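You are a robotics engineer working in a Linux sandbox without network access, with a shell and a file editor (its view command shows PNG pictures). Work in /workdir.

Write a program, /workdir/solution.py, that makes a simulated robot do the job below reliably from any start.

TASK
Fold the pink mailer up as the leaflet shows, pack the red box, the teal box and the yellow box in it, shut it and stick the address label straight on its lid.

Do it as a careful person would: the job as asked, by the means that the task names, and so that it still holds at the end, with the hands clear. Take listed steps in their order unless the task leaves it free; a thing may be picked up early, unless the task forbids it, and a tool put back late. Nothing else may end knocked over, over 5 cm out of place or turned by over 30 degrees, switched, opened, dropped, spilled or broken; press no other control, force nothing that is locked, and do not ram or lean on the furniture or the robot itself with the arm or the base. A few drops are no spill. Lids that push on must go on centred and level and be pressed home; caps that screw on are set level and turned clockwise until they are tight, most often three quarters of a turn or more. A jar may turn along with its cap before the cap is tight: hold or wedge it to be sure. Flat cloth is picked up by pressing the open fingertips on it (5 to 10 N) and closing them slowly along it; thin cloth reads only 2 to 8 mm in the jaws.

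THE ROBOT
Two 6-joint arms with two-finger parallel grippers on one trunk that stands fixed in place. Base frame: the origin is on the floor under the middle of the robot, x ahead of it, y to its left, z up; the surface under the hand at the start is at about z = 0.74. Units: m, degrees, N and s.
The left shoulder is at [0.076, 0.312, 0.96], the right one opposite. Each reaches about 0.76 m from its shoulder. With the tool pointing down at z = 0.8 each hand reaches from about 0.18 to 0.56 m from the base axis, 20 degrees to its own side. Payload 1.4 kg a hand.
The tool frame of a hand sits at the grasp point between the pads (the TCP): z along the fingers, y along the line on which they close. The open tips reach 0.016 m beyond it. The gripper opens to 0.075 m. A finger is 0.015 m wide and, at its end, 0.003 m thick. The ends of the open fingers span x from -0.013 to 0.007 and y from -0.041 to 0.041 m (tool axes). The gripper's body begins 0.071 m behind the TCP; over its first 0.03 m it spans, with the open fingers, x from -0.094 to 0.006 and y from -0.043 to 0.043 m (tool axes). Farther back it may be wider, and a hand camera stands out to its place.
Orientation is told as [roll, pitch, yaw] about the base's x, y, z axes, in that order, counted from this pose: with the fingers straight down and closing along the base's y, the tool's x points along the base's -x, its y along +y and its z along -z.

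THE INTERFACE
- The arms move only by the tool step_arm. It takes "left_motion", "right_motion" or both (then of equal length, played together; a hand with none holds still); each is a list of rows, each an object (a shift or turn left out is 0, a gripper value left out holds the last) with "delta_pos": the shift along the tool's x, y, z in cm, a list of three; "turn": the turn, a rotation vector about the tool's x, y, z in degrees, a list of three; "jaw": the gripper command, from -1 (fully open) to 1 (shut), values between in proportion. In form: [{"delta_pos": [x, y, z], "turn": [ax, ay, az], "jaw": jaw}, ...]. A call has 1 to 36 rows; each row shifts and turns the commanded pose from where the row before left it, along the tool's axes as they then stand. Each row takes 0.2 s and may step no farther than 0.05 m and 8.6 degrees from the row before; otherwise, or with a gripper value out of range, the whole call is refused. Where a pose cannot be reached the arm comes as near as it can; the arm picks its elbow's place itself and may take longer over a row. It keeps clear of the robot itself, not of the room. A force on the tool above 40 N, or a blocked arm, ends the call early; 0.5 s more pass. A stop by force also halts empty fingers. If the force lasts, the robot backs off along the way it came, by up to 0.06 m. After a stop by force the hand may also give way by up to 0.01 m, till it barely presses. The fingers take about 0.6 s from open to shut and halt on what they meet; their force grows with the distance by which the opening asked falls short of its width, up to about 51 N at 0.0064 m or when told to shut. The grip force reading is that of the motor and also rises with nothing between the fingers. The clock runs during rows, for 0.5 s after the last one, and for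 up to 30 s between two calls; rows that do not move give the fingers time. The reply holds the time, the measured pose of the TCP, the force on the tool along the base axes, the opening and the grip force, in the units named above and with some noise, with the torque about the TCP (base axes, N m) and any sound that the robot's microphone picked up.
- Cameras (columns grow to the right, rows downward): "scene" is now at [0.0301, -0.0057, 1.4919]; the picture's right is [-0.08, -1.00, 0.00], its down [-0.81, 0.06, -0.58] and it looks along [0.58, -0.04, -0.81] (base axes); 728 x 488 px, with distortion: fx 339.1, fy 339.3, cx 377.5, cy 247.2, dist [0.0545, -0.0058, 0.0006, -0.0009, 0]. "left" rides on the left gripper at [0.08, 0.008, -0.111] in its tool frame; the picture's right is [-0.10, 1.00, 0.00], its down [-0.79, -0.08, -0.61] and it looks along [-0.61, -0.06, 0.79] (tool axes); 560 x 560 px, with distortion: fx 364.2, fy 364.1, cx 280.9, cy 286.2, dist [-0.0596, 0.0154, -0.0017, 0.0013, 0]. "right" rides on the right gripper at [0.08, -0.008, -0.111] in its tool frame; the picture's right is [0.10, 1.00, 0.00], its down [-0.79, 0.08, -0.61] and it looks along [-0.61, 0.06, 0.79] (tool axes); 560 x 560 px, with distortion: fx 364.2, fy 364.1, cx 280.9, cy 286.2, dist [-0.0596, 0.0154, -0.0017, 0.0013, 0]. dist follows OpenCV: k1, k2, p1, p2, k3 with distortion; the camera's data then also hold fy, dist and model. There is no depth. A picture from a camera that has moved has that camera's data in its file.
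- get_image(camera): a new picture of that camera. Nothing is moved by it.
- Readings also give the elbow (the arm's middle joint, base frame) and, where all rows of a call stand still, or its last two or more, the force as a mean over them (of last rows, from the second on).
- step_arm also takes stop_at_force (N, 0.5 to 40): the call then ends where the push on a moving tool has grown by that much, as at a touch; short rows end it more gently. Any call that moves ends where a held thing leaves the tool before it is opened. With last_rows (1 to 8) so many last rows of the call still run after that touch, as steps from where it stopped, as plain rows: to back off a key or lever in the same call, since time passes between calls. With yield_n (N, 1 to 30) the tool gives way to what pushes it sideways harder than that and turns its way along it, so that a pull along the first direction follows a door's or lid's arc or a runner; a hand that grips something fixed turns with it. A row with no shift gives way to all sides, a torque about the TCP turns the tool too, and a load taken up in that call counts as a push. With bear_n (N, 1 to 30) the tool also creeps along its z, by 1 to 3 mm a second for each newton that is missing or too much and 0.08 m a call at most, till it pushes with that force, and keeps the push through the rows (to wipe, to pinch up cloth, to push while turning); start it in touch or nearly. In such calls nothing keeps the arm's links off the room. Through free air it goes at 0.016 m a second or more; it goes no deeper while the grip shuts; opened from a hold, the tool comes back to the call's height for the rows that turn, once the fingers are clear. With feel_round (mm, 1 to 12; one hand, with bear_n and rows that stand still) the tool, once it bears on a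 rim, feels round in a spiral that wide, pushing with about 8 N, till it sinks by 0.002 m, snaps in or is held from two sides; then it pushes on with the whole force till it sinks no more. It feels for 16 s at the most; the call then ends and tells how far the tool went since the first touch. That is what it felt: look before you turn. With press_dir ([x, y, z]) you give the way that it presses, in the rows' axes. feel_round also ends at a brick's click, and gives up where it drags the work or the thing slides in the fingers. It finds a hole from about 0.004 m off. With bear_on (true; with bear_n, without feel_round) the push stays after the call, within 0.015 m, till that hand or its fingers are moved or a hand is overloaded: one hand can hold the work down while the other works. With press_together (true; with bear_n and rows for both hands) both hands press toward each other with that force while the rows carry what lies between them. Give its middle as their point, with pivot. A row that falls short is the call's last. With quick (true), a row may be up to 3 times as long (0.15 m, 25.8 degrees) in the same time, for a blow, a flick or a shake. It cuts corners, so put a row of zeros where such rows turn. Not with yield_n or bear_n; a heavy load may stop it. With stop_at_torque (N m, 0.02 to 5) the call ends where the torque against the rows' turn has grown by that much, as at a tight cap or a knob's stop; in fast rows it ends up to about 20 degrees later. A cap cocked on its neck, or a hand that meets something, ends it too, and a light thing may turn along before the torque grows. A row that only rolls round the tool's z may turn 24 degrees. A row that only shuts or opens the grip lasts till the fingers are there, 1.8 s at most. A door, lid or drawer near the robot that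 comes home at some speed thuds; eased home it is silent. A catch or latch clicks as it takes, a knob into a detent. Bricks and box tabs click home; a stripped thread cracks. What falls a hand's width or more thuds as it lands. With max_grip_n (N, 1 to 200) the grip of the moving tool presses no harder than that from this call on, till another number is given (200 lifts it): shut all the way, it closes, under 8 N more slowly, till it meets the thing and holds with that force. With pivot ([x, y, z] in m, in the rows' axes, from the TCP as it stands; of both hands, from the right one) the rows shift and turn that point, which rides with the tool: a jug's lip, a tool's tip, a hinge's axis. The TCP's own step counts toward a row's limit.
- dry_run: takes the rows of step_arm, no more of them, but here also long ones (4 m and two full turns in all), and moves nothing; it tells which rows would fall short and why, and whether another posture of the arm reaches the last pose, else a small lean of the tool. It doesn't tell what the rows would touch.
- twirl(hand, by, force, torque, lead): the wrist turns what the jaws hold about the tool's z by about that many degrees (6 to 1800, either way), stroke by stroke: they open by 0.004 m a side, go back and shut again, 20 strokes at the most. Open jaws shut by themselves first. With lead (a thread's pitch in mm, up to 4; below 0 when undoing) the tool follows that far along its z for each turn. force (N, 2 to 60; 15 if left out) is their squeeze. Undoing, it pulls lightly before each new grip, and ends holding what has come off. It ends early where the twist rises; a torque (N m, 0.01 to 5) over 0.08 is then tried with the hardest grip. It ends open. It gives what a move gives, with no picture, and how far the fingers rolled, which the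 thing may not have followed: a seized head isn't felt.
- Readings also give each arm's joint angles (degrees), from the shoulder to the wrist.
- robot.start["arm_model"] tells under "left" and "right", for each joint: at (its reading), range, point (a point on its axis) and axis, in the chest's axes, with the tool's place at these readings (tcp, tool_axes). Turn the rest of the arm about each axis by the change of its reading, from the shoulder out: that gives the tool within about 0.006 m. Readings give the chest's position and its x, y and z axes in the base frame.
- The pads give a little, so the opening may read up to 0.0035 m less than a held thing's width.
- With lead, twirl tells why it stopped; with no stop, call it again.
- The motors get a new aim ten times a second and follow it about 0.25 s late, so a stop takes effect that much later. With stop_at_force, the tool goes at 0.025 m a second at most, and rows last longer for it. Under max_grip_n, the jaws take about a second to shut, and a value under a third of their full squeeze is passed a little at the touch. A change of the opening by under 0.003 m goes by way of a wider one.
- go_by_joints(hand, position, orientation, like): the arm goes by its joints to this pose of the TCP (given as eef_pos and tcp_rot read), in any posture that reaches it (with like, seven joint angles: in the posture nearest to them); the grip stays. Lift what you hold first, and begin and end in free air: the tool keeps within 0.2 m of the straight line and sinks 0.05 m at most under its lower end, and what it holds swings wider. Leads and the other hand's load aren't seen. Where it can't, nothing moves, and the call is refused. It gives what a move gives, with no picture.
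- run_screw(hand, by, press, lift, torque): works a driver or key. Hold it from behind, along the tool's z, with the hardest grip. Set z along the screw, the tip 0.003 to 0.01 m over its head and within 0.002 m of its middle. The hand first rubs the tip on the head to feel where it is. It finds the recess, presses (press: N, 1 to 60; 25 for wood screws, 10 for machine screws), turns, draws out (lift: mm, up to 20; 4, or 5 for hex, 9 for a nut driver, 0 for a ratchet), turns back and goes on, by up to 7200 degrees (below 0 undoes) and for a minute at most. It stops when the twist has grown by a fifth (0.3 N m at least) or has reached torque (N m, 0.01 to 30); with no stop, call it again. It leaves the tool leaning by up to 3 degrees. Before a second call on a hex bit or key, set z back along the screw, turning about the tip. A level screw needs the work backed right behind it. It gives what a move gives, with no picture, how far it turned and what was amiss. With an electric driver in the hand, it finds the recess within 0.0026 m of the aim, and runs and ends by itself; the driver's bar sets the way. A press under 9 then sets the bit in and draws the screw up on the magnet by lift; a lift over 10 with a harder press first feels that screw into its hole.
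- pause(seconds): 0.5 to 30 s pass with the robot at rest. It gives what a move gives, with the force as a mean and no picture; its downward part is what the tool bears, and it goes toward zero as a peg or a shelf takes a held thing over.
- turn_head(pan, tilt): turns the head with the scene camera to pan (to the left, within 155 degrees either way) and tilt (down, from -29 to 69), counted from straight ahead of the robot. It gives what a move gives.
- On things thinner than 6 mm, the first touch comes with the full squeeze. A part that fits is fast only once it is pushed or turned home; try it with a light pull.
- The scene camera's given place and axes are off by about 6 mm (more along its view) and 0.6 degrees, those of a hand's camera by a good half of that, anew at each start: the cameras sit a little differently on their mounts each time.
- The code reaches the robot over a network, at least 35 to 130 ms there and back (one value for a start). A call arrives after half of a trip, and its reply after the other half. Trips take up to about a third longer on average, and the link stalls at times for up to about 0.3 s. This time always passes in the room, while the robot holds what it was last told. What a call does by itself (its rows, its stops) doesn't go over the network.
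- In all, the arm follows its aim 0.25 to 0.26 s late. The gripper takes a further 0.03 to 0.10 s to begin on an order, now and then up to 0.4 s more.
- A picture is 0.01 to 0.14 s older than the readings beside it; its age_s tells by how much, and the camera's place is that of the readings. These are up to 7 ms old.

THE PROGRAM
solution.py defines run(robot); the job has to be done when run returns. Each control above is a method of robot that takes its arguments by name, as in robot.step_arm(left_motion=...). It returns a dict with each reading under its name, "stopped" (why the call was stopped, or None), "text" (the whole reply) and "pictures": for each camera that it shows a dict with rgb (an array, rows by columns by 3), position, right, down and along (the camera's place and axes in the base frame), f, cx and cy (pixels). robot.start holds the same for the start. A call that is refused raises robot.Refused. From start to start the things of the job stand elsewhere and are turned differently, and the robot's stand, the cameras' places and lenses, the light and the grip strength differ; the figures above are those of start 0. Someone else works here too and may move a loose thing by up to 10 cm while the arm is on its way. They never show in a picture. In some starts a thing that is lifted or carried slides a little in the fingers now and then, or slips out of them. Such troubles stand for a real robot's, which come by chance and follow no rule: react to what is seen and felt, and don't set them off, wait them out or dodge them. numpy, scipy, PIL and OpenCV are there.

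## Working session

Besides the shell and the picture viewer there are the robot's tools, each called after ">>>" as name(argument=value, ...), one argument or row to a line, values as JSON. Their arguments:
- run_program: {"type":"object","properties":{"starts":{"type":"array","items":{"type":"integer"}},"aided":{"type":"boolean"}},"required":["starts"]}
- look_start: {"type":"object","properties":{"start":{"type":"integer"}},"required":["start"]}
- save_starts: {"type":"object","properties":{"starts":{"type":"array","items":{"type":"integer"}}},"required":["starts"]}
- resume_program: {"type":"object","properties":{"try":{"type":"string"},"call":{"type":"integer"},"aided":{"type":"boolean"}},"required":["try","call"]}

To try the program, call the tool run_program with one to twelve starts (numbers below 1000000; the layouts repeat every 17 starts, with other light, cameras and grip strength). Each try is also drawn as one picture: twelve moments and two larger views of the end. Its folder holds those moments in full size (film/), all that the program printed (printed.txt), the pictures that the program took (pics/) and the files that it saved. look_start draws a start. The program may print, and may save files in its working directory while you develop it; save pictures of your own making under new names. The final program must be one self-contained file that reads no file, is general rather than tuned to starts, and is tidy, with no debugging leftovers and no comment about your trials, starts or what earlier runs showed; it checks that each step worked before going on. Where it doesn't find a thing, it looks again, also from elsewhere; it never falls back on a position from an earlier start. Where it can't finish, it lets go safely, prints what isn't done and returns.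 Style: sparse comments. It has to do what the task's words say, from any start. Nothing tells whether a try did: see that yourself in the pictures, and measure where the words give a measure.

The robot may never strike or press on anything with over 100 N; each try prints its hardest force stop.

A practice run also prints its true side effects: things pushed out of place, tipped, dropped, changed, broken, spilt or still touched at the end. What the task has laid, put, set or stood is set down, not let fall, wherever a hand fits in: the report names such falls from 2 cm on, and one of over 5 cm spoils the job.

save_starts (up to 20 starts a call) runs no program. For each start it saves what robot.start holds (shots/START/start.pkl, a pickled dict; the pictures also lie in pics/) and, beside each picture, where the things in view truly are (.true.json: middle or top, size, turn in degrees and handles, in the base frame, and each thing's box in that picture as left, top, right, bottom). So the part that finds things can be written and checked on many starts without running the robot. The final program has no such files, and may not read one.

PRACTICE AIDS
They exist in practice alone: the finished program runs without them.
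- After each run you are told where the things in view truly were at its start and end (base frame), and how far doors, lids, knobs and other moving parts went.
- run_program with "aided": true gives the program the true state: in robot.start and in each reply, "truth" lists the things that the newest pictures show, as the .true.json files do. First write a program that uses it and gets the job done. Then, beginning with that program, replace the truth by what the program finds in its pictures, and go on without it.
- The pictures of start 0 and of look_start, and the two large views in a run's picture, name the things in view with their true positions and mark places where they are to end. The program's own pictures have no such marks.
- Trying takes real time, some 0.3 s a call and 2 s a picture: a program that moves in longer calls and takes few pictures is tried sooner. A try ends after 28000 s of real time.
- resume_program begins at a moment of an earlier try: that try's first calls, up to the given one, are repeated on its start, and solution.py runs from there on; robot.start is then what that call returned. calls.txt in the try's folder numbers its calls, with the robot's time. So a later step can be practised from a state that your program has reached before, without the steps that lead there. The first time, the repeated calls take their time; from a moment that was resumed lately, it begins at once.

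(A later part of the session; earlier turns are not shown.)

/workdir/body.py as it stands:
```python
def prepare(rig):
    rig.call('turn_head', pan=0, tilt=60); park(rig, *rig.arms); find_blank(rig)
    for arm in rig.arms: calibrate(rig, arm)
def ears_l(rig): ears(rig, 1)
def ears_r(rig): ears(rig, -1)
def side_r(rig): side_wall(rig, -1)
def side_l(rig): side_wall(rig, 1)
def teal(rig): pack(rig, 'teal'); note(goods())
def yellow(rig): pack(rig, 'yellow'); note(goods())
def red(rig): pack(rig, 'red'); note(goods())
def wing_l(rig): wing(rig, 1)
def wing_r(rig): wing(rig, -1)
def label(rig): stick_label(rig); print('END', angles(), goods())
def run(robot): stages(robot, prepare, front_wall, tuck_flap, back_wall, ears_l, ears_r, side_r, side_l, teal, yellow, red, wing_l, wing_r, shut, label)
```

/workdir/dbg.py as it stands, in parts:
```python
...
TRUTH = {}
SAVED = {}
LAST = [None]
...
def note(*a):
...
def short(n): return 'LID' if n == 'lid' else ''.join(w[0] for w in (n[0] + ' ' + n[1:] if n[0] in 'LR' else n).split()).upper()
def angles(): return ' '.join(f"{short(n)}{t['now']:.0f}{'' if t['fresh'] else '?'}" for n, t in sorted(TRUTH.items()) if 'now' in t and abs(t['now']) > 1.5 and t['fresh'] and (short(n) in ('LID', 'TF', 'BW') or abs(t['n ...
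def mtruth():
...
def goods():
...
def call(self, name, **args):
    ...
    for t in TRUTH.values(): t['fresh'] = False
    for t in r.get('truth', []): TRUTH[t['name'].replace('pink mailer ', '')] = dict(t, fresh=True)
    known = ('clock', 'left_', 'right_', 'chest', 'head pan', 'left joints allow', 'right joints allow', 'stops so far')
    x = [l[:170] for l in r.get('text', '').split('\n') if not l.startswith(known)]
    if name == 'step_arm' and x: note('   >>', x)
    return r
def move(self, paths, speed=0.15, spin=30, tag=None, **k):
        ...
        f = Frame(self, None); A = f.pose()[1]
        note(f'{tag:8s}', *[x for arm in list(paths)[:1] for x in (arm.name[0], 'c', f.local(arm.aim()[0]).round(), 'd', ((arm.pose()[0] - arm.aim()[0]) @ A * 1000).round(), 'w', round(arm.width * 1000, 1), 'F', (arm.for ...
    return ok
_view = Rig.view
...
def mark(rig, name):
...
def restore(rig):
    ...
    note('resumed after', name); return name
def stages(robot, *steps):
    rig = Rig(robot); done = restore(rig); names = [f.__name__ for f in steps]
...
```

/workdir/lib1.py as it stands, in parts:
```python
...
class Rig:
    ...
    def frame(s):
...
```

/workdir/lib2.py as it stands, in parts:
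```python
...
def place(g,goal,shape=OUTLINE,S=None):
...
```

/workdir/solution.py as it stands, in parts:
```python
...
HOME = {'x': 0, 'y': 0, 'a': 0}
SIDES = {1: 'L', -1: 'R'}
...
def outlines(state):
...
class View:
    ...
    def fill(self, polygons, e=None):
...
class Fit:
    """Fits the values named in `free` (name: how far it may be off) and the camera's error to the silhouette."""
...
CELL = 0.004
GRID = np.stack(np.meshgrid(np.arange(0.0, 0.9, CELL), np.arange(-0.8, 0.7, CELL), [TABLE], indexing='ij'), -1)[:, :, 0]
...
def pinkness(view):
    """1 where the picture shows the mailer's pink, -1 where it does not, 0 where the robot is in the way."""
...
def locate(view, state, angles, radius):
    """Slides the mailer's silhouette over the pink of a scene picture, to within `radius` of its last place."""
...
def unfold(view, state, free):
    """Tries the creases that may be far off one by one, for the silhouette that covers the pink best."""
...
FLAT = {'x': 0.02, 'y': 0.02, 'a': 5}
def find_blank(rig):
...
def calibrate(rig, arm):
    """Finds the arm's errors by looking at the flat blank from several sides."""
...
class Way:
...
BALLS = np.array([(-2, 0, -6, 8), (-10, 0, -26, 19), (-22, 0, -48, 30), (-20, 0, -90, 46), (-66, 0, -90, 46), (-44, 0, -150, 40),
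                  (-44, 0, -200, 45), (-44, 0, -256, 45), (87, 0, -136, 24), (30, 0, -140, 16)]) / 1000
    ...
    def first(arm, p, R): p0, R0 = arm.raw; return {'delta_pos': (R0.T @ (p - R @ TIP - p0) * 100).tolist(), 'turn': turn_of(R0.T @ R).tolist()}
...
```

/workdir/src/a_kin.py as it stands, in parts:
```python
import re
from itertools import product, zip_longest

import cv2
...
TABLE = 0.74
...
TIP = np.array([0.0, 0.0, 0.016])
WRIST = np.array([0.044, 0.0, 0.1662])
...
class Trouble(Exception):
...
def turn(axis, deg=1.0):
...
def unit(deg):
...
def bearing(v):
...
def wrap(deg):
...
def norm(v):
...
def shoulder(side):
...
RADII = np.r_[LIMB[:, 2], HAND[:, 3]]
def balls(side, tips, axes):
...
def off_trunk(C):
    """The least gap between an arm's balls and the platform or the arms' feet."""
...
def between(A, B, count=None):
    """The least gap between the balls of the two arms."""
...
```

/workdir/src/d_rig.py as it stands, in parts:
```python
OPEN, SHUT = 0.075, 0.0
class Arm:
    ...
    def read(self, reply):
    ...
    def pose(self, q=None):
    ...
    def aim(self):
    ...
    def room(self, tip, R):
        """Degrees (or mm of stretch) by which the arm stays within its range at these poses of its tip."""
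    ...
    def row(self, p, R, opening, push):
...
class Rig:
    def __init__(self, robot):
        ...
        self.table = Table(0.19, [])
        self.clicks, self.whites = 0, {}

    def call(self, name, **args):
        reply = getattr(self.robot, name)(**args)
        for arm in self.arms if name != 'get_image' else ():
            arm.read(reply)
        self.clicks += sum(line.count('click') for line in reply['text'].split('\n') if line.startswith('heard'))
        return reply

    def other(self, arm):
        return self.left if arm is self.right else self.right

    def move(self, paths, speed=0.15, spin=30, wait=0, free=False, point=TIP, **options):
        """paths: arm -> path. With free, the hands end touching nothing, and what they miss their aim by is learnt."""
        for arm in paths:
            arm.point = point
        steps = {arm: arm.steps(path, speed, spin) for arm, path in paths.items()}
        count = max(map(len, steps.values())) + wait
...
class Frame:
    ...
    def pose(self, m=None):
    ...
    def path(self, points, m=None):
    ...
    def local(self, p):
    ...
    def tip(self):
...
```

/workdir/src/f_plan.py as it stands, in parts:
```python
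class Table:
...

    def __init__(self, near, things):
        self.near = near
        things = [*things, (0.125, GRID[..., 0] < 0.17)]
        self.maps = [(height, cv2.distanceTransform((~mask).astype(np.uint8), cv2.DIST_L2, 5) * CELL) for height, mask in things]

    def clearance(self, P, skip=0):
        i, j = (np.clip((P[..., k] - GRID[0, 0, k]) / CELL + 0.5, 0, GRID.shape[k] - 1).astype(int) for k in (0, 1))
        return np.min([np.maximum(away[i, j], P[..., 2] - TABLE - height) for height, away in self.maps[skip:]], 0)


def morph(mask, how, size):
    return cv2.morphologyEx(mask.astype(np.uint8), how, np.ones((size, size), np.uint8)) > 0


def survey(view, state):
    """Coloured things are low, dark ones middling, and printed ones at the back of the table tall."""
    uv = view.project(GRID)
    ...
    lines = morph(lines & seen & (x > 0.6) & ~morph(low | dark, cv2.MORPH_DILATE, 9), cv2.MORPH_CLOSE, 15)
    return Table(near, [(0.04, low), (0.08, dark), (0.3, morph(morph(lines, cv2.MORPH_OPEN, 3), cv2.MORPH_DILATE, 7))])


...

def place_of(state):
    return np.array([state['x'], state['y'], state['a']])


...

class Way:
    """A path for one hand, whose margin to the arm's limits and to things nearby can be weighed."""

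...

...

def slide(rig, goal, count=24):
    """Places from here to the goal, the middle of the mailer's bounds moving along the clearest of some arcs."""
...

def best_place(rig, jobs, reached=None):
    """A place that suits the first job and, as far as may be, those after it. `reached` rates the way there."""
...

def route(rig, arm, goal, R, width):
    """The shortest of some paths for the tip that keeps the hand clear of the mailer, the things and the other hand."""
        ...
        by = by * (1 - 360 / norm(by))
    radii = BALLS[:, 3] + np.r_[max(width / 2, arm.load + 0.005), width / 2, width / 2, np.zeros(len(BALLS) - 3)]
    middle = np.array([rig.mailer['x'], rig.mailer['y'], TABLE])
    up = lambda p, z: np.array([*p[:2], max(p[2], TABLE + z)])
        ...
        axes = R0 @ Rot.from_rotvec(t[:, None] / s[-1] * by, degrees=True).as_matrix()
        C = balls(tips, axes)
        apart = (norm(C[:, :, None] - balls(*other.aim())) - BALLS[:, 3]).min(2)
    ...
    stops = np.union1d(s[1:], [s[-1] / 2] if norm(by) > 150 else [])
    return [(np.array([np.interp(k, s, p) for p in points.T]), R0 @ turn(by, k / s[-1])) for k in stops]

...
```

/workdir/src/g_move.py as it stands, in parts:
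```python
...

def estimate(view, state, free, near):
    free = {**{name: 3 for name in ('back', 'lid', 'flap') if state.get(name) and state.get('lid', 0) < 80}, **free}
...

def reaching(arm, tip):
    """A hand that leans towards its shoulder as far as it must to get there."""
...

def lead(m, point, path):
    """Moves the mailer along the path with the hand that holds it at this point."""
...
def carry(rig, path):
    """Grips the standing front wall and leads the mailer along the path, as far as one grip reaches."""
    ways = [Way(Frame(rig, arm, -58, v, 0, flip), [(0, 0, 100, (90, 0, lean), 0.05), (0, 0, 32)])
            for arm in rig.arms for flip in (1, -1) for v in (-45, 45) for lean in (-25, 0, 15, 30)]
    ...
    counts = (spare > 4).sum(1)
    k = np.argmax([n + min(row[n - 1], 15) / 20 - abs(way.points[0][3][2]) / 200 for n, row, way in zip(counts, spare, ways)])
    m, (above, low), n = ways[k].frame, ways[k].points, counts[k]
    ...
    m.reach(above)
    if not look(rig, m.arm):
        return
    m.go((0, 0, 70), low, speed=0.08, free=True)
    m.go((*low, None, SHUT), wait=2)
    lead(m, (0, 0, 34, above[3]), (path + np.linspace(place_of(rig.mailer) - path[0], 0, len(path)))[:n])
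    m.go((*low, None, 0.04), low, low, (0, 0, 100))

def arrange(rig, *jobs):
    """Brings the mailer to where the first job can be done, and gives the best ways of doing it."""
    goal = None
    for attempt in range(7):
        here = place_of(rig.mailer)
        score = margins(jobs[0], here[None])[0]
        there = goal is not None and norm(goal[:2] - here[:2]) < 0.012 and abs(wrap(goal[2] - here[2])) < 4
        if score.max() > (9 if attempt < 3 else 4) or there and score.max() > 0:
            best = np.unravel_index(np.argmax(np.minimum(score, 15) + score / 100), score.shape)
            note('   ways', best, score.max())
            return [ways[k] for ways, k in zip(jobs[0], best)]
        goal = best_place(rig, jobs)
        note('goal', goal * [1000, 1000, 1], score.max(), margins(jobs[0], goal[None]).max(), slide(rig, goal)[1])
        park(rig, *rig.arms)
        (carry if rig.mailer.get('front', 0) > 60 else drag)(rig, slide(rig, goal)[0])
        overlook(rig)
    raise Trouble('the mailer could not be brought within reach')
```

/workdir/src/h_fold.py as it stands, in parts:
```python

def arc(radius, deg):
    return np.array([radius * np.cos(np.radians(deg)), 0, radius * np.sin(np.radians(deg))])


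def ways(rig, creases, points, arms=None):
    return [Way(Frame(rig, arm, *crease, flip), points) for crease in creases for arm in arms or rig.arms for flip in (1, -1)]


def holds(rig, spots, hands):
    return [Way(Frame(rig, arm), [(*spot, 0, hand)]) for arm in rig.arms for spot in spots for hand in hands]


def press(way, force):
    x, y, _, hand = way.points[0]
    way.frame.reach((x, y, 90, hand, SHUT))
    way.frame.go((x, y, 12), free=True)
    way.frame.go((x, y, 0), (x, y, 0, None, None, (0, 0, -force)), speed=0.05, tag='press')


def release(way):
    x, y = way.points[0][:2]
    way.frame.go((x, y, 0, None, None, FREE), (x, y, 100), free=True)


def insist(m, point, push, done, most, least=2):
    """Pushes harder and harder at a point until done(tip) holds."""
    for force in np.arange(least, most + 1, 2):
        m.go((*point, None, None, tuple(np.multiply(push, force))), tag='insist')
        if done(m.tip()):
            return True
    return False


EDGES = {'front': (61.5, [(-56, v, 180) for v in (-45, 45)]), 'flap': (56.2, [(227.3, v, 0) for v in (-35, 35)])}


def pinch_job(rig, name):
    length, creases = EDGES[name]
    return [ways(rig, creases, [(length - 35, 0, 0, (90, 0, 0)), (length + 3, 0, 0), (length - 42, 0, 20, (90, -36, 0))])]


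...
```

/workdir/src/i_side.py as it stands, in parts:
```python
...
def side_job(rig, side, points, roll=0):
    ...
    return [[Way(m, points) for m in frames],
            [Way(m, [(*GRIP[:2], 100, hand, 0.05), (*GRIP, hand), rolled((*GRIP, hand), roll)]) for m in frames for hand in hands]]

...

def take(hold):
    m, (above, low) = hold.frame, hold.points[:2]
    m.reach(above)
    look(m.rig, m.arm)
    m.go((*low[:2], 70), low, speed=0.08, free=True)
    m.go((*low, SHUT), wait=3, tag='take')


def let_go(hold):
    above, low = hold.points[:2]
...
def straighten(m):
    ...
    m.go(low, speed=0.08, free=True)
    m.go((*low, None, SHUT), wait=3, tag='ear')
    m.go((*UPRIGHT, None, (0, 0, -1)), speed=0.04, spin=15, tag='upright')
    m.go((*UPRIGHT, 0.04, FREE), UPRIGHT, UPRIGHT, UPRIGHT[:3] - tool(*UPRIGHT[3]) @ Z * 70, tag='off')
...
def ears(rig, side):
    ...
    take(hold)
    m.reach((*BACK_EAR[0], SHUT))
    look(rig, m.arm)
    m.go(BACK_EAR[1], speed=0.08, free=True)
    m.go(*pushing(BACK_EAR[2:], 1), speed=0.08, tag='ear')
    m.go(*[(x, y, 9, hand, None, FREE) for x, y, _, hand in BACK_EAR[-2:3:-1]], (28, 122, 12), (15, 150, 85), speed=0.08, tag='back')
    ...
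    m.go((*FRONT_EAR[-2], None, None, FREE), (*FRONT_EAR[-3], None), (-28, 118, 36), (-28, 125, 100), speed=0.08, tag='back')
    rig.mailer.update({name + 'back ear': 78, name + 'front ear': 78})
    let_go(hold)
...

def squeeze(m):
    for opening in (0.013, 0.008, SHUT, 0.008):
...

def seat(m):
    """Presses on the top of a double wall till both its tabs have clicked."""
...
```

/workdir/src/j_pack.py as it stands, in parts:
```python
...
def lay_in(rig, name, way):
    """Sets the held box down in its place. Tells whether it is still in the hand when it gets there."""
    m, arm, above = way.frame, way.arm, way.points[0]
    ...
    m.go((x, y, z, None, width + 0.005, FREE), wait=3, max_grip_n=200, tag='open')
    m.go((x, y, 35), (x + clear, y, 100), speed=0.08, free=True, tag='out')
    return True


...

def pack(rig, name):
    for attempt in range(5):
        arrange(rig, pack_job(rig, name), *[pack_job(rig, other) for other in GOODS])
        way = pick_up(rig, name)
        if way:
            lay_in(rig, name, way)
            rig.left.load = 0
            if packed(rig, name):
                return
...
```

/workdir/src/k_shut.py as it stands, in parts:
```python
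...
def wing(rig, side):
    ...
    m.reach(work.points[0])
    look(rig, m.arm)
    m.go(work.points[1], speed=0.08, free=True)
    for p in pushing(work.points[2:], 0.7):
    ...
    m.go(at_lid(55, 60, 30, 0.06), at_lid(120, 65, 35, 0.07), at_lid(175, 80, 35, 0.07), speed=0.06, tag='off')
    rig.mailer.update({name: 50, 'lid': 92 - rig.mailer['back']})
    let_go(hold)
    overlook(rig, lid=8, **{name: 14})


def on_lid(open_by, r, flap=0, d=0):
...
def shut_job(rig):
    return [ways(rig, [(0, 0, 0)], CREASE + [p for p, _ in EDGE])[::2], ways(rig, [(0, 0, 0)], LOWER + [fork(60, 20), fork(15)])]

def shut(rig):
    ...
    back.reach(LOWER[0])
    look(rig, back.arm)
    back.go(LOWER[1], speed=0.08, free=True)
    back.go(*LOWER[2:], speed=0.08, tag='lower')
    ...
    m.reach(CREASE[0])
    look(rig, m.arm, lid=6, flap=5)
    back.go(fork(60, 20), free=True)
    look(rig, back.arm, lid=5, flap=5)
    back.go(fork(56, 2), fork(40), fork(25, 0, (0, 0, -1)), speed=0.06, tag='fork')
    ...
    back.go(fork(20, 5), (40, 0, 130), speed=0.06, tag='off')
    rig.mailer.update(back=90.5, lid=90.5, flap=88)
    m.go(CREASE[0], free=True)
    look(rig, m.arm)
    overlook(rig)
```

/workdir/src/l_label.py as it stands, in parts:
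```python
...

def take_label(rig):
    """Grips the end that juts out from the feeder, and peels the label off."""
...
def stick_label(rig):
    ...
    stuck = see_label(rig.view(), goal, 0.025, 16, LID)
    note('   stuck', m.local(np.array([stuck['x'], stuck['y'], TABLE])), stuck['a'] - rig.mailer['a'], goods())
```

```bash
cd /workdir; cp -r src old/src_084; python3 - <<'E'
def sub(path, a, b, new):
    s=open(path).read(); i=s.index(a); j=s.index(b, i) if b else len(s); open(path,'w').write(s[:i]+new+s[j:])
def rep(path, a, b):
    s=open(path).read(); assert s.count(a)==1, (path, a, s.count(a)); open(path,'w').write(s.replace(a,b))
F='src/f_plan.py'
sub(F,'    def __init__(self, near, things)','def morph','''    def __init__(self, near, things):
        self.near = near
        things = [*things, (0.125, 0, GRID[..., 0] < 0.17)]
        self.maps = [(height, jut, cv2.distanceTransform((~mask).astype(np.uint8), cv2.DIST_L2, 5) * CELL) for height, jut, mask in things]

    def clearance(self, P, skip=0):
        i, j = (np.clip((P[..., k] - GRID[0, 0, k]) / CELL + 0.5, 0, GRID.shape[k] - 1).astype(int) for k in (0, 1))
        z = P[..., 2] - TABLE
        return np.min([np.maximum(away[i, j] - np.minimum(jut, z), z - height) for height, jut, away in self.maps[skip:]], 0)


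''')
rep(F,'''    """Coloured things are low, dark ones middling, and printed ones at the back of the table tall."""''','''    """Coloured things are low, dark ones middling (the label juts out from one), and printed ones at the back tall."""''')
rep(F,"[(0.04, low), (0.08, dark), (0.3, morph(","[(0.04, 0, low), (0.08, 0.024, dark), (0.3, 0, morph(")
sub(F,'HULL = ','def place_of','\n\n')
sub(F,'class Way:','def slide','''def leeway(rig, arm, tips, axes, skip=0):
    """The margin of poses of a hand to the arm's limits, the robot's trunk and the things on the table; 10 is ample."""
    margin = arm.room(tips, axes)
    ok = margin > 0
    C, tips = balls(arm.side, tips[ok], axes[ok]), tips[ok]
    ledge = np.where(tips[:, 2] < TABLE + 0.003, tips[:, 0] - rig.table.near - 0.02, 1)
    free = np.min([(rig.table.clearance(C, skip) - RADII).min(-1), off_trunk(C) - 0.012, ledge], 0)
    margin[ok] = np.minimum(margin[ok], 700 * free)
    return margin


class Way:
    """A path for one hand. Along its first `alone` points the other hand is not near."""

    def __init__(self, frame, points, alone=0):
        self.frame, self.points, self.arm, self.alone = frame, points, frame.arm, alone
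        self.tips, self.axes = [], []
        for p, R, *_ in frame.path(points, HOME):
            self.tips.append(p)
            self.axes.append(self.axes[-1] if R is None else R)
        self.tips, self.axes = np.array(self.tips), np.array(self.axes)
        self.wrists = (self.tips - self.axes @ (WRIST + TIP))[alone:]

    def poses(self, places, which=slice(None)):
        tips, Q = spread(self.tips[which], places)
        return tips, Q[:, None] @ self.axes[which]

    def margin(self, places, skip=0):
        margin = self.arm.room(*self.poses(places)).min(1)
        ok = margin > 0
        if ok.any():
            margin[ok] = leeway(self.frame.rig, self.arm, *self.poses(places[ok]), skip).min(1)
        return margin


def margins(job, places):
    """job: ways for the working hand, then (if any) for the holding hand. Gives the margin of each pair at each place."""
    work = np.array([way.margin(places) for way in job[0]]).T[:, :, None]
    if len(job) == 1:
        return work
    score = np.minimum(work, np.array([way.margin(places) for way in job[1]]).T[:, None])
    left = unit(90 - places[:, 2])
    for (i, a), (j, b) in product(enumerate(job[0]), enumerate(job[1])):
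        apart = a.wrists[:, None] - b.wrists
        crossed = (left @ apart.reshape(-1, 3).T * a.arm.side).min(1) + 0.05
        score[:, i, j] = np.minimum(score[:, i, j], crossed * 500) if a.arm is not b.arm else -99
        ok = score[:, i, j] > 0
        if ok.any():
            nearest = np.unravel_index(np.argsort(norm(apart), None)[:8:2], apart.shape[:2])
            A, B = (balls(way.arm.side, *way.poses(places[ok], k + way.alone)) for way, k in zip((a, b), nearest))
            score[ok, i, j] = np.minimum(score[ok, i, j], (between(A, B, -3).min(1) - 0.015) * 500)
    return score


''')
sub(F,'def best_place','def route','''def best_place(rig, jobs):
    """A place that suits the first job and, as far as may be, those after it."""
    places = PLACES[standing(rig, PLACES) > 8]
    if not len(places):
        raise Trouble('there is no room to work on the mailer')
    score = np.minimum(margins(jobs[0], places).max((1, 2)), 14)
    places, score = places[score > score.max() - 4], score[score > score.max() - 4]
    for job in jobs[1:]:
        score = score + 0.4 * np.clip(margins(job, places).max((1, 2)), 0, 12)
    off = places - place_of(rig.mailer)
    score = score + 0.1 * np.minimum(standing(rig, places), 25) - 20 * norm(off[:, :2]) - abs(wrap(off[:, 2])) / 12 + rig.whim(len(score))
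    ranked = np.argsort(-score)[:12]
    return places[ranked[np.argmax([score[k] + min(slide(rig, places[k])[1], 6) for k in ranked])]]


''')
rep(F,"    radii = BALLS[:, 3] + np.r_[max(width / 2, arm.load + 0.005), width / 2, width / 2, np.zeros(len(BALLS) - 3)]\n",
"    radii = RADII + np.r_[np.zeros(len(RADII) - 3), width / 2, width / 2, max(width / 2, arm.load + 0.005)]\n    others = balls(other.side, *other.aim())\n")
sub(F,"        C = balls(tips, axes)","        need =","""        C = balls(arm.side, tips, axes)
        free = (np.min([card.query(C)[0], rig.table.clearance(C), C[..., 2] - TABLE], 0) - radii).min(1)
        free = np.min([free, between(C, others) - 0.015, off_trunk(C)], 0)
""")
rep(F,"    return [(np.array([np.interp(k, s, p) for p in points.T]), R0 @ turn(by, k / s[-1])) for k in stops]","    return [(np.array([np.interp(k, s, p) for p in points.T]), R0 @ turn(by, k / s[-1])) for k in stops]")
open(F,'a').write('''

def withdraw(rig):
    """Lets go of the card and draws both hands back from where they are."""
    for arm in rig.arms:
        p, R = arm.pose()
        loose = (p, R, None if arm.load else min(arm.width + 0.012, OPEN), 0 * Z)
        if p[2] < TABLE + 0.2:
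            with suppress(Stop):
                rig.move({arm: [loose, loose, loose, (p - 0.04 * R @ Z + 0.04 * Z,)]}, speed=0.06, free=True, max_grip_n=200)
    for arm in rig.arms * 2:
        with suppress(Stop):
            park(rig, arm)
''')
rep('src/a_kin.py','import re\n','import re\nfrom contextlib import suppress\n')
D='src/d_rig.py'
rep(D,"        self.clicks, self.whites = 0, {}\n","""        self.clicks, self.whites = 0, {}
        self.loose, self.shapes, self.done = set(), [], set()
        self.tries, self.chance = 0, np.random.RandomState(0)

    def whim(self, *shape):
        \"\"\"Noise for choices, so that a step that has failed is done otherwise the next time.\"\"\"
        return self.chance.uniform(0, 2 * self.tries, shape)

    def expect(self, *shapes):
        \"\"\"The angles that some creases may have when the mailer is next looked over, the likeliest first.\"\"\"
        self.shapes = shapes
        self.loose.update(*shapes)

    def fix(self, angles):
        self.mailer.update(angles)
        self.loose -= set(angles)
""")
G='src/g_move.py'
sub(G,'def estimate','def reaching','''def estimate(view, state, loose, shapes):
    """The best fit to a scene picture of any of the shapes, near the mailer's last place or else farther off."""
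    votes, fits = pinkness(view), []
    for wide in (False, True):
        for k, shape in enumerate(shapes or [{}]):
            free = {**dict.fromkeys(loose, 3), **dict.fromkeys(shape, 7)}
            guess = {**state, **shape}
            if wide:
                guess = locate(view, guess, guess['a'] + np.arange(-60, 61, 5), 0.2)
            for _ in range(2):
                fit = Fit(view, unfold(view, guess, free), {**FLAT, **free}, (0.0005, 0.05), (10, 6, 4, 4))
                guess = {**guess, **{k: fit.state[k] for k in FLAT}}
                fits.append((votes[view.fill(outlines(fit.state)) > 0].sum() * fit.share ** 0.25 * (0.99 if k else 1), fit))
        best = max(fits, key=lambda f: f[0])[1]
        if best.share > 0.88:
            break
    return best


def look(rig, arm=None, shapes=()):
    """Updates the mailer's place and its loose creases; tells whether the picture agreed."""
    view = rig.view(arm)
    if arm:
        fit = Fit(view, rig.mailer, {**FLAT, **dict.fromkeys(rig.loose, 3)}, (0.001, 0.2))
    else:
        fit = estimate(view, rig.mailer, rig.loose, shapes)
    note('   look', rig.nview, arm.name[0] if arm else 's', np.array([(fit.state[k] - rig.mailer[k]) * (1000 if k in 'xy' else 1) for k in 'xya']), *[f'{short(k)}{fit.state.get(k, 0):.0f}' for k in sorted(fit.keys[3:])], fit.count, fit.share, '|', mtruth(), angles() if shapes else '')
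    if fit.share < 0.7 or fit.count < (25 if arm else 80):
        return False
    rig.mailer = fit.state
    return view


def check(rig, arm=None):
    """A last look, with the hand's camera or else the head's: is the mailer still where the hands are heading?"""
    before = rig.mailer
    for camera in (arm, None) if arm else (None,):
        rig.mailer = before
        seen = look(rig, camera)
        off = place_of(rig.mailer) - place_of(before)
        near = norm(off[:2]) < 0.015 and abs(wrap(off[2])) < 8
        if seen and near:
            return
    if not near:
        raise Trouble('the mailer has moved')


def overlook(rig):
    park(rig, *rig.arms)
    view = look(rig, None, rig.shapes) or look(rig, None, rig.shapes)
    if not view:
        raise Trouble('the mailer is out of sight or out of shape')
    rig.table, rig.shapes = survey(view, rig.mailer), ()


''')
sub(G,'SPOTS = ','def lead','''SPOTS = np.array([(u, v, 0) for u in (-25, 25) for v in (-175, -122, -60, 0, 60, 122, 175)] + [(u, v, 0) for u in (87, 145, 195) for v in (-50, 0, 50)]) / 1000


def drag(rig, path):
    """Slides the flat blank under two fingertips, as far along the path as one hold reaches."""
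    P = spread(SPOTS + TABLE * Z, path)[0]
    R = [np.array([[reaching(arm, p) for p in row] for row in P]) for arm in rig.arms]
    far = [norm((P - shoulder(arm.side))[..., :2]) for arm in rig.arms]
    ok = [(leeway(rig, arm, P, axes) > 6) & (r < 0.56) for arm, axes, r in zip(rig.arms, R, far)]
    A, B = (balls(arm.side, P, axes) for arm, axes in zip(rig.arms, R))
    span = norm(SPOTS[:, None] - SPOTS)
    clear = (between(A[:, :, None], B[:, None]) > 0.04) & (A[:, :, None, 4, 1] - B[:, None, :, 4, 1] > 0.1)
    good = np.cumprod(ok[0][:, :, None] & ok[1][:, None] & clear & (span > 0.135), axis=0)
    strain = (good * (np.maximum(far[0] - 0.44, 0)[:, :, None] + np.maximum(far[1] - 0.44, 0)[:, None])).max(0)
    pair = np.unravel_index(np.argmax(good.sum(0) * span - 5 * strain), span.shape)
    n = good[:, pair[0], pair[1]].sum()
    note('drag', SPOTS[pair[0]] * 1000, SPOTS[pair[1]] * 1000, n)
    if n < 2:
        raise Trouble('the hands cannot slide the blank')
    tracks = {arm: (P[:n, i], axes[:n, i]) for arm, axes, i in zip(rig.arms, R, pair)}
    travel(rig, {arm: (p[0] + 0.08 * Z, axes[0], SHUT) for arm, (p, axes) in tracks.items()})
    rig.move({arm: [(p[0] + 0.012 * Z,)] for arm, (p, axes) in tracks.items()}, free=True)
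    rig.move({arm: [(p[0],), (None, None, None, -6 * Z)] for arm, (p, axes) in tracks.items()}, speed=0.05)
    every = int(np.clip(0.015 / max(norm(np.diff(p, axis=0)).max() for p, axes in tracks.values()), 1, n - 1))
    paths = {}
    for arm, (p, axes) in tracks.items():
        way = np.gradient(p, axis=0)
        push = 3 * way / (norm(way)[:, None] + 1e-6) - 6 * Z
        paths[arm] = [(None, None, None, push[0])] + [(p[k], axes[k], None, push[k]) for k in (*range(every, n - 1, every), n - 1)]
    rig.move(paths, speed=0.2, tag='dragged')
    rig.move({arm: [(None, None, None, -2 * Z), (arm.pose()[0] + 0.07 * Z, None, None, 0 * Z)] for arm in rig.arms})
    rig.mailer.update(zip('xya', path[n * 2 // 3]))


def clamp(m, point):
    """Shuts the fingers on card."""
    m.go((*point[:3], None, SHUT), wait=3, tag='clamp')
    if not 0.0006 < m.arm.width < 0.006:
        raise Trouble('the fingers missed the card')


''')
rep(G,"    k = np.argmax([n + min(row[n - 1], 15) / 20 - abs(way.points[0][3][2]) / 200 for n, row, way in zip(counts, spare, ways)])",
 "    k = np.argmax([n + min(row[n - 1], 15) / 20 - abs(way.points[0][3][2]) / 200 for n, row, way in zip(counts, spare, ways)] + rig.whim(len(ways)) / 10)")
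rep(G,"""    if not look(rig, m.arm):
        return
    m.go((0, 0, 70), low, speed=0.08, free=True)
    m.go((*low, None, SHUT), wait=2)
""","""    check(rig, m.arm)
    m.go((0, 0, 70), low, speed=0.08, free=True)
    clamp(m, low)
""")
rep(G,"Frame(rig, arm, -58, v, 0, flip), [(0, 0, 100, (90, 0, lean), 0.05), (0, 0, 32)])","Frame(rig, arm, -58, v, 0, flip), [(-4, 0, 100, (90, 0, lean), 0.05), (0, 0, 32)])")
rep(G,"    m.go((0, 0, 70), low, speed=0.08, free=True)\n    clamp","    m.go((-4, 0, 60), low, speed=0.08, free=True)\n    clamp")
sub(G,'def arrange',None,'''def arrange(rig, *jobs):
    """Brings the mailer to where the first job can be done, and gives the best ways of doing it."""
    goal = None
    for attempt in range(7):
        here = place_of(rig.mailer)
        score = margins(jobs[0], here[None])[0]
        there = goal is not None and norm(goal[:2] - here[:2]) < 0.012 and abs(wrap(goal[2] - here[2])) < 4
        if score.max() > 7 + min(rig.tries, 2) - attempt or there and score.max() > 0:
            best = np.unravel_index(np.argmax(np.minimum(score, 15) + score / 100 + rig.whim(*score.shape)), score.shape)
            note('   ways', *best, score[best])
            return [ways[k] for ways, k in zip(jobs[0], best)]
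        goal = best_place(rig, jobs)
        note('goal', goal * [1000, 1000, 1], score.max(), margins(jobs[0], goal[None]).max(), slide(rig, goal)[1])
        (carry if rig.mailer.get('front', 0) > 55 else drag)(rig, slide(rig, goal)[0])
        overlook(rig)
    raise Trouble('the mailer could not be brought within reach')
''')
open('src/h_fold.py','w').write('''

def arc(radius, deg):
    return np.array([radius * np.cos(np.radians(deg)), 0, radius * np.sin(np.radians(deg))])


def ways(rig, creases, points, arms=None, alone=0):
    return [Way(Frame(rig, arm, *crease, flip), points, alone) for crease in creases for arm in arms or rig.arms for flip in (1, -1)]


def holds(rig, spots, hands):
    return [Way(Frame(rig, arm), [(*spot, 0, hand)]) for arm in rig.arms for spot in spots for hand in hands]


def press(hold, force, watcher):
    x, y, _, hand = hold.points[0]
    hold.frame.reach((x, y, 90, hand, SHUT))
    check(hold.frame.rig, watcher)
    hold.frame.go((x, y, 12), free=True)
    hold.frame.go((x, y, 0), (x, y, 0, None, None, (0, 0, -force)), speed=0.05, tag='press')


def swing(m, hand, until, most):
    """Turns a panel about its crease with a fingertip that keeps to its arc and pushes as hard as it must. Gives the angle reached."""
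    extra, deg = 0.7, bearing(m.tip()[::2])
    while deg < until and extra + deg / 35 < most:
        goal = min(deg + 24, until + 6)
        push = arc(extra + goal / 35, goal + 90) - arc(goal < 60, goal)
        m.go((*arc(np.interp(goal, [5, 30, 60], [57, 52, 49]), goal), hand, None, tuple(push)), speed=0.08, tag='swing')
        deg = bearing(m.tip()[::2])
        extra += np.clip((goal - deg) / 8, 0.2, 2)
    return deg


EDGES = {'front': (61.5, [(-56, v, 180) for v in (-45, 45)]), 'flap': (56.2, [(227.3, v, 0) for v in (-35, 35)])}


def pinch_job(rig, name):
    length, creases = EDGES[name]
    return [ways(rig, creases, [(length - 35, 0, 0, (90, 0, 0)), (length + 3, 0, 0), (length - 42, 0, 20, (90, -40, 0))])]


def raise_edge(rig, name):
    """One fingertip bears on the card by the crease, the other grips the free edge and is rolled up with it."""
    later = (front_job if name == 'front' else back_job)(rig)
    arrange(rig, later, pinch_job(rig, name))
    m, length = arrange(rig, pinch_job(rig, name), later)[0].frame, EDGES[name][0]
    arm, x = m.arm, length - 34.5
    m.reach((x, 0, 40, (90, 1.5, 0), OPEN))
    check(rig, arm)
    m.go((x, 0, 20), (x, 0, 9), speed=0.05, free=True)
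    rig.expect({name: 16}, {name: 0}, {name: 40})
    m.go((x, 0, -1), (x, 0, -1, None, None, (0, 0, -21)), speed=0.04)
    for force in (20, 24, 30):
        m.go((x, 0, -1, None, length / 1000 - 0.01), wait=3, max_grip_n=force, tag='squeeze')
        if arm.width < length / 1000 - 0.001:
            break
    inner = TIP + Y * m.flip * arm.width / 2
    m.go((m.tip()[0] - arm.width * 500, 0, 0, (90, -40, 0), None, (0, 0, -17)), spin=40, max_grip_n=12, point=inner, tag='rolled')
    x, _, z = m.local(arm.aim()[0] + arm.aim()[1] @ (TIP - arm.point))
    m.go((x, 0, z, None, arm.width, FREE), (x + 10, 0, z + 12, None, OPEN))
    m.go((x + 15, 0, 60, (90, -10, 0), OPEN), max_grip_n=200, free=True)


def front_job(rig):
    sweeps = [[(76, 0, 5, (90, lean, 0)), (56, 0, 5), *[arc(49, a) for a in (45, 80, 115, 150)]] for lean in (28, 18)]
    return [[way for sweep in sweeps for way in ways(rig, [(-56, v, 180) for v in (-55, 55)], sweep)],
            holds(rig, [(32, v) for v in (-55, 55)], [(h, x, y) for h in (90, -90) for x, y in ((25, 0), (15, 20), (15, -20), (0, 30), (0, -30))])]


def front_wall(rig):
    work, hold = arrange(rig, front_job(rig))
    m, start = work.frame, work.points[0]
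    m.reach((76, 0, 60, start[3], SHUT))
    press(hold, 13, m.arm)
    m.go(start, speed=0.08, free=True)
    rig.expect({'front': 80, 'Lfront ear': -5, 'Rfront ear': -5}, {'front': 50}, {'front': 20})
    m.go(work.points[1], speed=0.08)
    deg = swing(m, None, 146, 10)
    m.go((*arc(49, deg - 15), None, None, FREE), *[arc(52, a) for a in range(int(deg) - 40, 60, -30)], (50, 0, 90), tag='back')
    x, y = hold.points[0][:2]
    hold.frame.go((x, y, 0, None, None, FREE), (x, y, 100), free=True)


SCOOP = [(224, 0, 10, (90, 25, 0), 0.036), (193, 0, 11), (185, 0, 50), (166, 0, 97, (90, 25, 0, 22))]
LIFT = [(deg, (90, lean, 0, 22)) for deg, lean in ((30, 25), (48, 22), (66, 15), (85, 5), (104, -4))]
BEHIND = [(190, 0, 175, (90, 25, 0, 22), SHUT), (212, 0, 125), (205, 0, 60, (90, 30, 0)), (180, 0, 14, (90, 33, 0)), (135, 0, 12), (60, 0, 32), arc(48, 68)]
OVER = [(*arc(48, 85), (90, 30, 0)), (*arc(48, 118), (90, 22, 0)), arc(48, 135)]


def back_job(rig):
    return [ways(rig, [(56, v, 0) for v in (-40, 0, 40)], [arc(48, 166).tolist() + [OVER[1][3]], *SCOOP, *[(*arc(208, deg), hand) for deg, hand in LIFT], *BEHIND, *OVER], alone=1),
            holds(rig, [(-12, v) for v in (-55, 55)], [(h, x, y) for h in (90, -90) for x, y in ((-26, 0), (-24, 20), (-24, -20))])]


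def pull_up(m):
    """Scoops up the flap, and pulls the lid and the back wall upright by it."""
    m.go(SCOOP[0], speed=0.08, free=True)
    m.go(*SCOOP[1:], speed=0.08, tag='scoop')
    clamp(m, (176, 0, 91))
    for deg, hand in LIFT:
        m.go((*arc(norm(m.tip()[::2]), deg), hand, None, tuple(arc(2, deg))), speed=0.1)
    radius = norm(m.tip()[::2])
    m.go((*arc(radius, 85), (90, 8, 0, 22), None, FREE), (*arc(radius, 68), (90, 20, 0, 22)))
    m.go((*arc(radius, 68), None, 0.03), arc(radius + 50, 62), tag='off')
    if not look(m.rig, None, [{'back': 38, 'lid': 2, 'flap': 4}, {'back': 2, 'lid': 0, 'flap': 15}]) or m.rig.mailer['back'] < 20:
        raise Trouble('the back wall did not stay up')


def back_wall(rig):
    """Lifts the back wall, then pushes it over from behind."""
    work, hold = arrange(rig, back_job(rig))
    m, flat = work.frame, rig.mailer.get('back', 0) < 20
    m.reach((SCOOP[0][0], 0, 60, *SCOOP[0][3:]) if flat else (240, 0, 170, *BEHIND[0][3:]))
    press(hold, 13, m.arm)
    ears = {side + 'back ear': -5 for side in 'LR'}
    rig.expect({'back': 80, 'lid': -5, 'flap': 2, **ears}, {'back': 45, 'lid': 0, 'flap': 3}, {'back': 0, 'lid': 0, 'flap': 15})
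    if flat:
        pull_up(m)
    wider = max(0, arc(227, rig.mailer['back'])[0] - 174)
    m.go(*[(x + wider, *rest) for x, *rest in BEHIND[:4]], free=True, tag='behind')
    m.go(*BEHIND[4:], speed=0.08, tag='up')
    swing(m, OVER[0][3], 95, 9)
    deg = swing(m, OVER[1][3], 130, 14)
    x, y = hold.points[0][:2]
    if deg > 122:
        m.go((*arc(48, deg + 5), None, None, (-4, 0, -6)), tag='bear')
        hold.frame.go((x, y, 3, None, None, FREE), (x - 36, y, 75), (x - 140, y, 110), tag='gone')
        for force in range(8, 21, 2):
            m.go((*arc(48, 160 if force == 8 else 166), None, None, (-1, 0, -force)), speed=0.08, tag='over')
            if m.tip()[2] < 14:
                break
        m.go((*arc(48, 160), None, None, (0, 0, -2)), (*arc(48, 140), None, None, FREE))
    m.go((*arc(50, 115), None, None, FREE), (*arc(52, 85), (90, 30, 0)), arc(60, 50), (90, 0, 50), (120, 0, 140), tag='back')
    if deg <= 122:
        raise Trouble('the back wall could not be pushed over')
''')
I='src/i_side.py'
sub(I,'def take','def let_go','''def take(hold):
    m, (above, low) = hold.frame, hold.points[:2]
    m.reach(above)
    check(m.rig, m.arm)
    m.go((*above[:2], 60), low, speed=0.08, free=True)
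    clamp(m, low)


''')
rep(I,"[(*GRIP[:2], 100, hand, 0.05),","[(GRIP[0] - 4, GRIP[1], 100, hand, 0.05),")
rep(I,"    m.go((*low, None, SHUT), wait=3, tag='ear')\n","    clamp(m, low)\n")
rep(I,"""    m.reach((*BACK_EAR[0], SHUT))
    look(rig, m.arm)
""","""    m.reach((*BACK_EAR[0], SHUT))
    check(rig, m.arm)
    rig.expect(*[{name + 'back ear': back, name + 'front ear': front} for back, front in product((78, 0), repeat=2)])
""")
sub(I,"    rig.mailer.update({name + 'back ear': 78","def squeeze","    let_go(hold)\n\n\n")
sub(I,"def seat",None,'''def seat(rig, side):
    """Presses on the top of a double wall till both its tabs have clicked."""
    m = arrange(rig, [[Way(Frame(rig, arm, flip=side), [(0, 87, 85, (heading, -8, 0), SHUT), (0, 87, 63)]) for arm in rig.arms for heading in (-60, 0, 60)]])[0]
    m, above, before = m.frame, m.points[0], rig.clicks
    m.reach(above)
    check(rig, m.arm)
    m.go((0, 87, 68), speed=0.05, free=True)
    for force in (10, 16, 22):
        m.go((0, 87, 63, None, None, (0, 0, -force)), speed=0.04, wait=1, tag='top')
        if rig.clicks >= before + 2:
            break
    note('   clicks', rig.clicks - before)
    m.go((0, 87, 64, None, None, FREE), (-10, 87, 100))
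    rig.done.add(('seated', side))


def side_wall(rig, side):
    work, hold = arrange(rig, wall_job(rig, side))
    m, name, held = work.frame, SIDES[side], hold.points[1]
    take(hold)
    if rig.mailer['back'] < 85:
        straighten(m)
    m.reach((*work.points[0][:2], 160, *work.points[0][3:]))
    check(rig, m.arm)
    rig.expect(*[{name + part: deg for part, deg in zip(('outer', 'top', 'inner'), shape)} for shape in ((90, 90, 90), (55, 42, 42), (5, 0, 0))])
    hold.frame.go(rolled(held, ROLL), speed=0.05, spin=20, tag='rolled')
    m.go(*work.points[:2], free=True)
    for p, (_, roll) in zip(pushing(work.points[2:-1], 0.5), SIDE[2:]):
        rig.move({m.arm: m.path([p]), hold.arm: hold.frame.path([rolled(held, roll)])}, speed=0.08, tag='side' if p[2] < 50 else None)
    squeeze(m)
    rig.fix({name + part: 90 for part in ('outer', 'top', 'inner', 'back ear', 'front ear')} | {'front': 87})
    let_go(hold)
    park(rig, hold.arm)
    seat(rig, side)
''')
J='src/j_pack.py'
sub(J,"    look(rig)\n    for attempt","    tilt = ","""    look(rig)
    m.reach(above)
    if arm.width < width - 0.005:
        arm.load = 0
        return
    check(rig, arm)
""")
rep(J,'''Tells whether it is still in the hand when it gets there."""''','''"""''')
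rep(J,"free=True, tag='out')\n    return True\n","free=True, tag='out')\n    arm.load = 0\n")
sub(J,"def pack(",None,'''def pack(rig, name):
    arrange(rig, pack_job(rig, name), *[pack_job(rig, other) for other in GOODS])
    way = pick_up(rig, name)
    if way:
        lay_in(rig, name, way)
        if packed(rig, name):
            rig.done.add(name)
''')
K='src/k_shut.py'
rep(K,"    look(rig, m.arm)\n    m.go(work.points[1]","    check(rig, m.arm)\n    rig.expect({name: 85, 'lid': 92 - rig.mailer['back']}, {name: 45}, {name: 0})\n    m.go(work.points[1]")
rep(K,"    rig.mailer.update({name: 50, 'lid': 92 - rig.mailer['back']})\n    let_go(hold)\n    overlook(rig, lid=8, **{name: 14})\n","    let_go(hold)\n")
rep(K,"    look(rig, back.arm)\n","    check(rig, back.arm)\n")
rep(K,"look(rig, m.arm, lid=6, flap=5)","look(rig, m.arm)"); rep(K,"look(rig, back.arm, lid=5, flap=5)","look(rig, back.arm)")
rep(K,"    rig.mailer.update(back=90.5, lid=90.5, flap=88)\n    m.go(CREASE[0], free=True)\n    look(rig, m.arm)\n    overlook(rig)","    rig.fix({'back': 90.5, 'lid': 90.5, 'flap': 88, 'Lwing': 90, 'Rwing': 90})\n    m.go(CREASE[0], free=True)\n    look(rig, m.arm)\n    rig.done.add('shut')")
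rep(K,"ways(rig, [(0, 0, 0)], LOWER + [fork(60, 20), fork(15)])]","ways(rig, [(0, 0, 0)], LOWER + [fork(60, 20), fork(30)], alone=len(LOWER))]")
rep('src/l_label.py',"stuck['a'] - rig.mailer['a'], goods())","stuck['a'] - rig.mailer['a'], goods())\n    rig.done.add('label')")
open('src/m_run.py','w').write('''

def prepare(rig):
    rig.call('turn_head', pan=0, tilt=60)
    park(rig, *rig.arms)
    find_blank(rig)
    rig.done.add('found')


def tune(rig, arm):
    before = place_of(rig.mailer)
    calibrate(rig, arm)
    overlook(rig)
    if norm((place_of(rig.mailer) - before) * [1000, 1000, 3]) < 3:
        rig.done.add(arm.name)


def agenda(rig):
    """The steps in their order: what each is, whether it is done, and the call that does it."""
    def bent(*names):
        return min(rig.mailer.get(name, 0) for name in names)
    sides = ((1, 'L', 'left'), (-1, 'R', 'right'))
    return [('find the mailer', 'found' in rig.done, prepare),
            *[(f'calibrate the {arm.name} arm', arm.name in rig.done, tune, arm) for arm in rig.arms],
            ('raise the front edge', bent('front') > 11, raise_edge, 'front'),
            ('fold the front wall', bent('front') > 66, front_wall),
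            ('raise the tuck flap', bent('flap') > 11 or bent('back') > 20, raise_edge, 'flap'),
            ('fold the back wall', bent('back') > 64, back_wall),
            *[(f'fold the {side} ears in', bent(n + 'front ear', n + 'back ear') > 50, ears, s) for s, n, side in sides],
            *[(f'roll the {side} wall', bent(n + 'outer') > 78 and ('seated', s) in rig.done, side_wall, s) for s, n, side in sides[::-1]],
            *[(f'pack the {name} box', name in rig.done, pack, name) for name in GOODS],
            *[(f'fold the {side} wing', bent(n + 'wing') > 72, wing, s) for s, n, side in sides],
            ('shut the lid', 'shut' in rig.done, shut),
            ('stick the label on', 'label' in rig.done, stick_label)]


def work(rig):
    tries = Counter()
    while True:
        left = [step for step in agenda(rig) if not step[1]]
        if not left or tries[left[0][0]] == 6:
            return [step[0] for step in left]
        name, _, act, *args = left[0]
        rig.tries = tries[name]
        tries[name] += 1
        note('--', name, rig.tries or '')
        try:
            act(rig, *args)
            if act not in (prepare, tune):
                overlook(rig)
            mark(rig, name)
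        except Trouble as trouble:
            note('TROUBLE', trouble, mtruth(), angles())
            withdraw(rig)
            with suppress(Trouble):
                overlook(rig)
            if sum(tries.values()) - len(tries) > GIVE_UP: return [name]
''')
rep('src/a_kin.py','import re\n','import re\nfrom collections import Counter\n')
s=open('dbg.py').read()
s=s[:s.index('def stages')]
s=s.replace("    for t in r.get('truth', []): TRUTH[","""    for t in r.get('truth', []):
        was = WAS.setdefault(t['name'], t['centre'])
        if 'mailer' not in t['name'] and norm(np.subtract(was, t['centre'])) > (0.04 if 'cloth' in t['name'] else 0.004) and not (t['name'].split()[0] in GOODS and 'box' in t['name'] and (self.left.load or t['centre'][2] > 0.765 or self.done & set(GOODS) and norm(np.subtract(t['centre'][:2], place_of(self.mailer)[:2])) < 0.15)) and not ('address' in t['name'] and 'shut' in self.done):
            note('   ** moved', t['name'], np.subtract(t['centre'], was) * 1000); WAS[t['name']] = t['centre']
    for t in r.get('truth', []): TRUTH[""").replace("SAVED = {}","SAVED, WAS = {}, {}")
s=s.replace("mtruth(), angles())\ndef restore","mtruth(), angles(), goods() if rig.done & set(GOODS) else '')\ndef restore")
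open('dbg.py','w').write(s)
open('body.py','w').write('''GIVE_UP = 7
def run(robot):
    rig = Rig(robot); restore(rig)
    left = work(rig)
    print('LEFT', left[:1], angles(), goods() if 'teal' in rig.done else '')
''')
E
sed -i 's/self.done & set(GOODS) and norm/norm/' dbg.py
./mk; python3 -m pyflakes solution.py; grep -n "look(rig.*=\|unmoved\|overlook(rig, \|release(\|insist" src/*.py
```

```text
06:48:33
src/g_move.py:25:def look(rig, arm=None, shapes=()):
python3.13: No module named pyflakes
```

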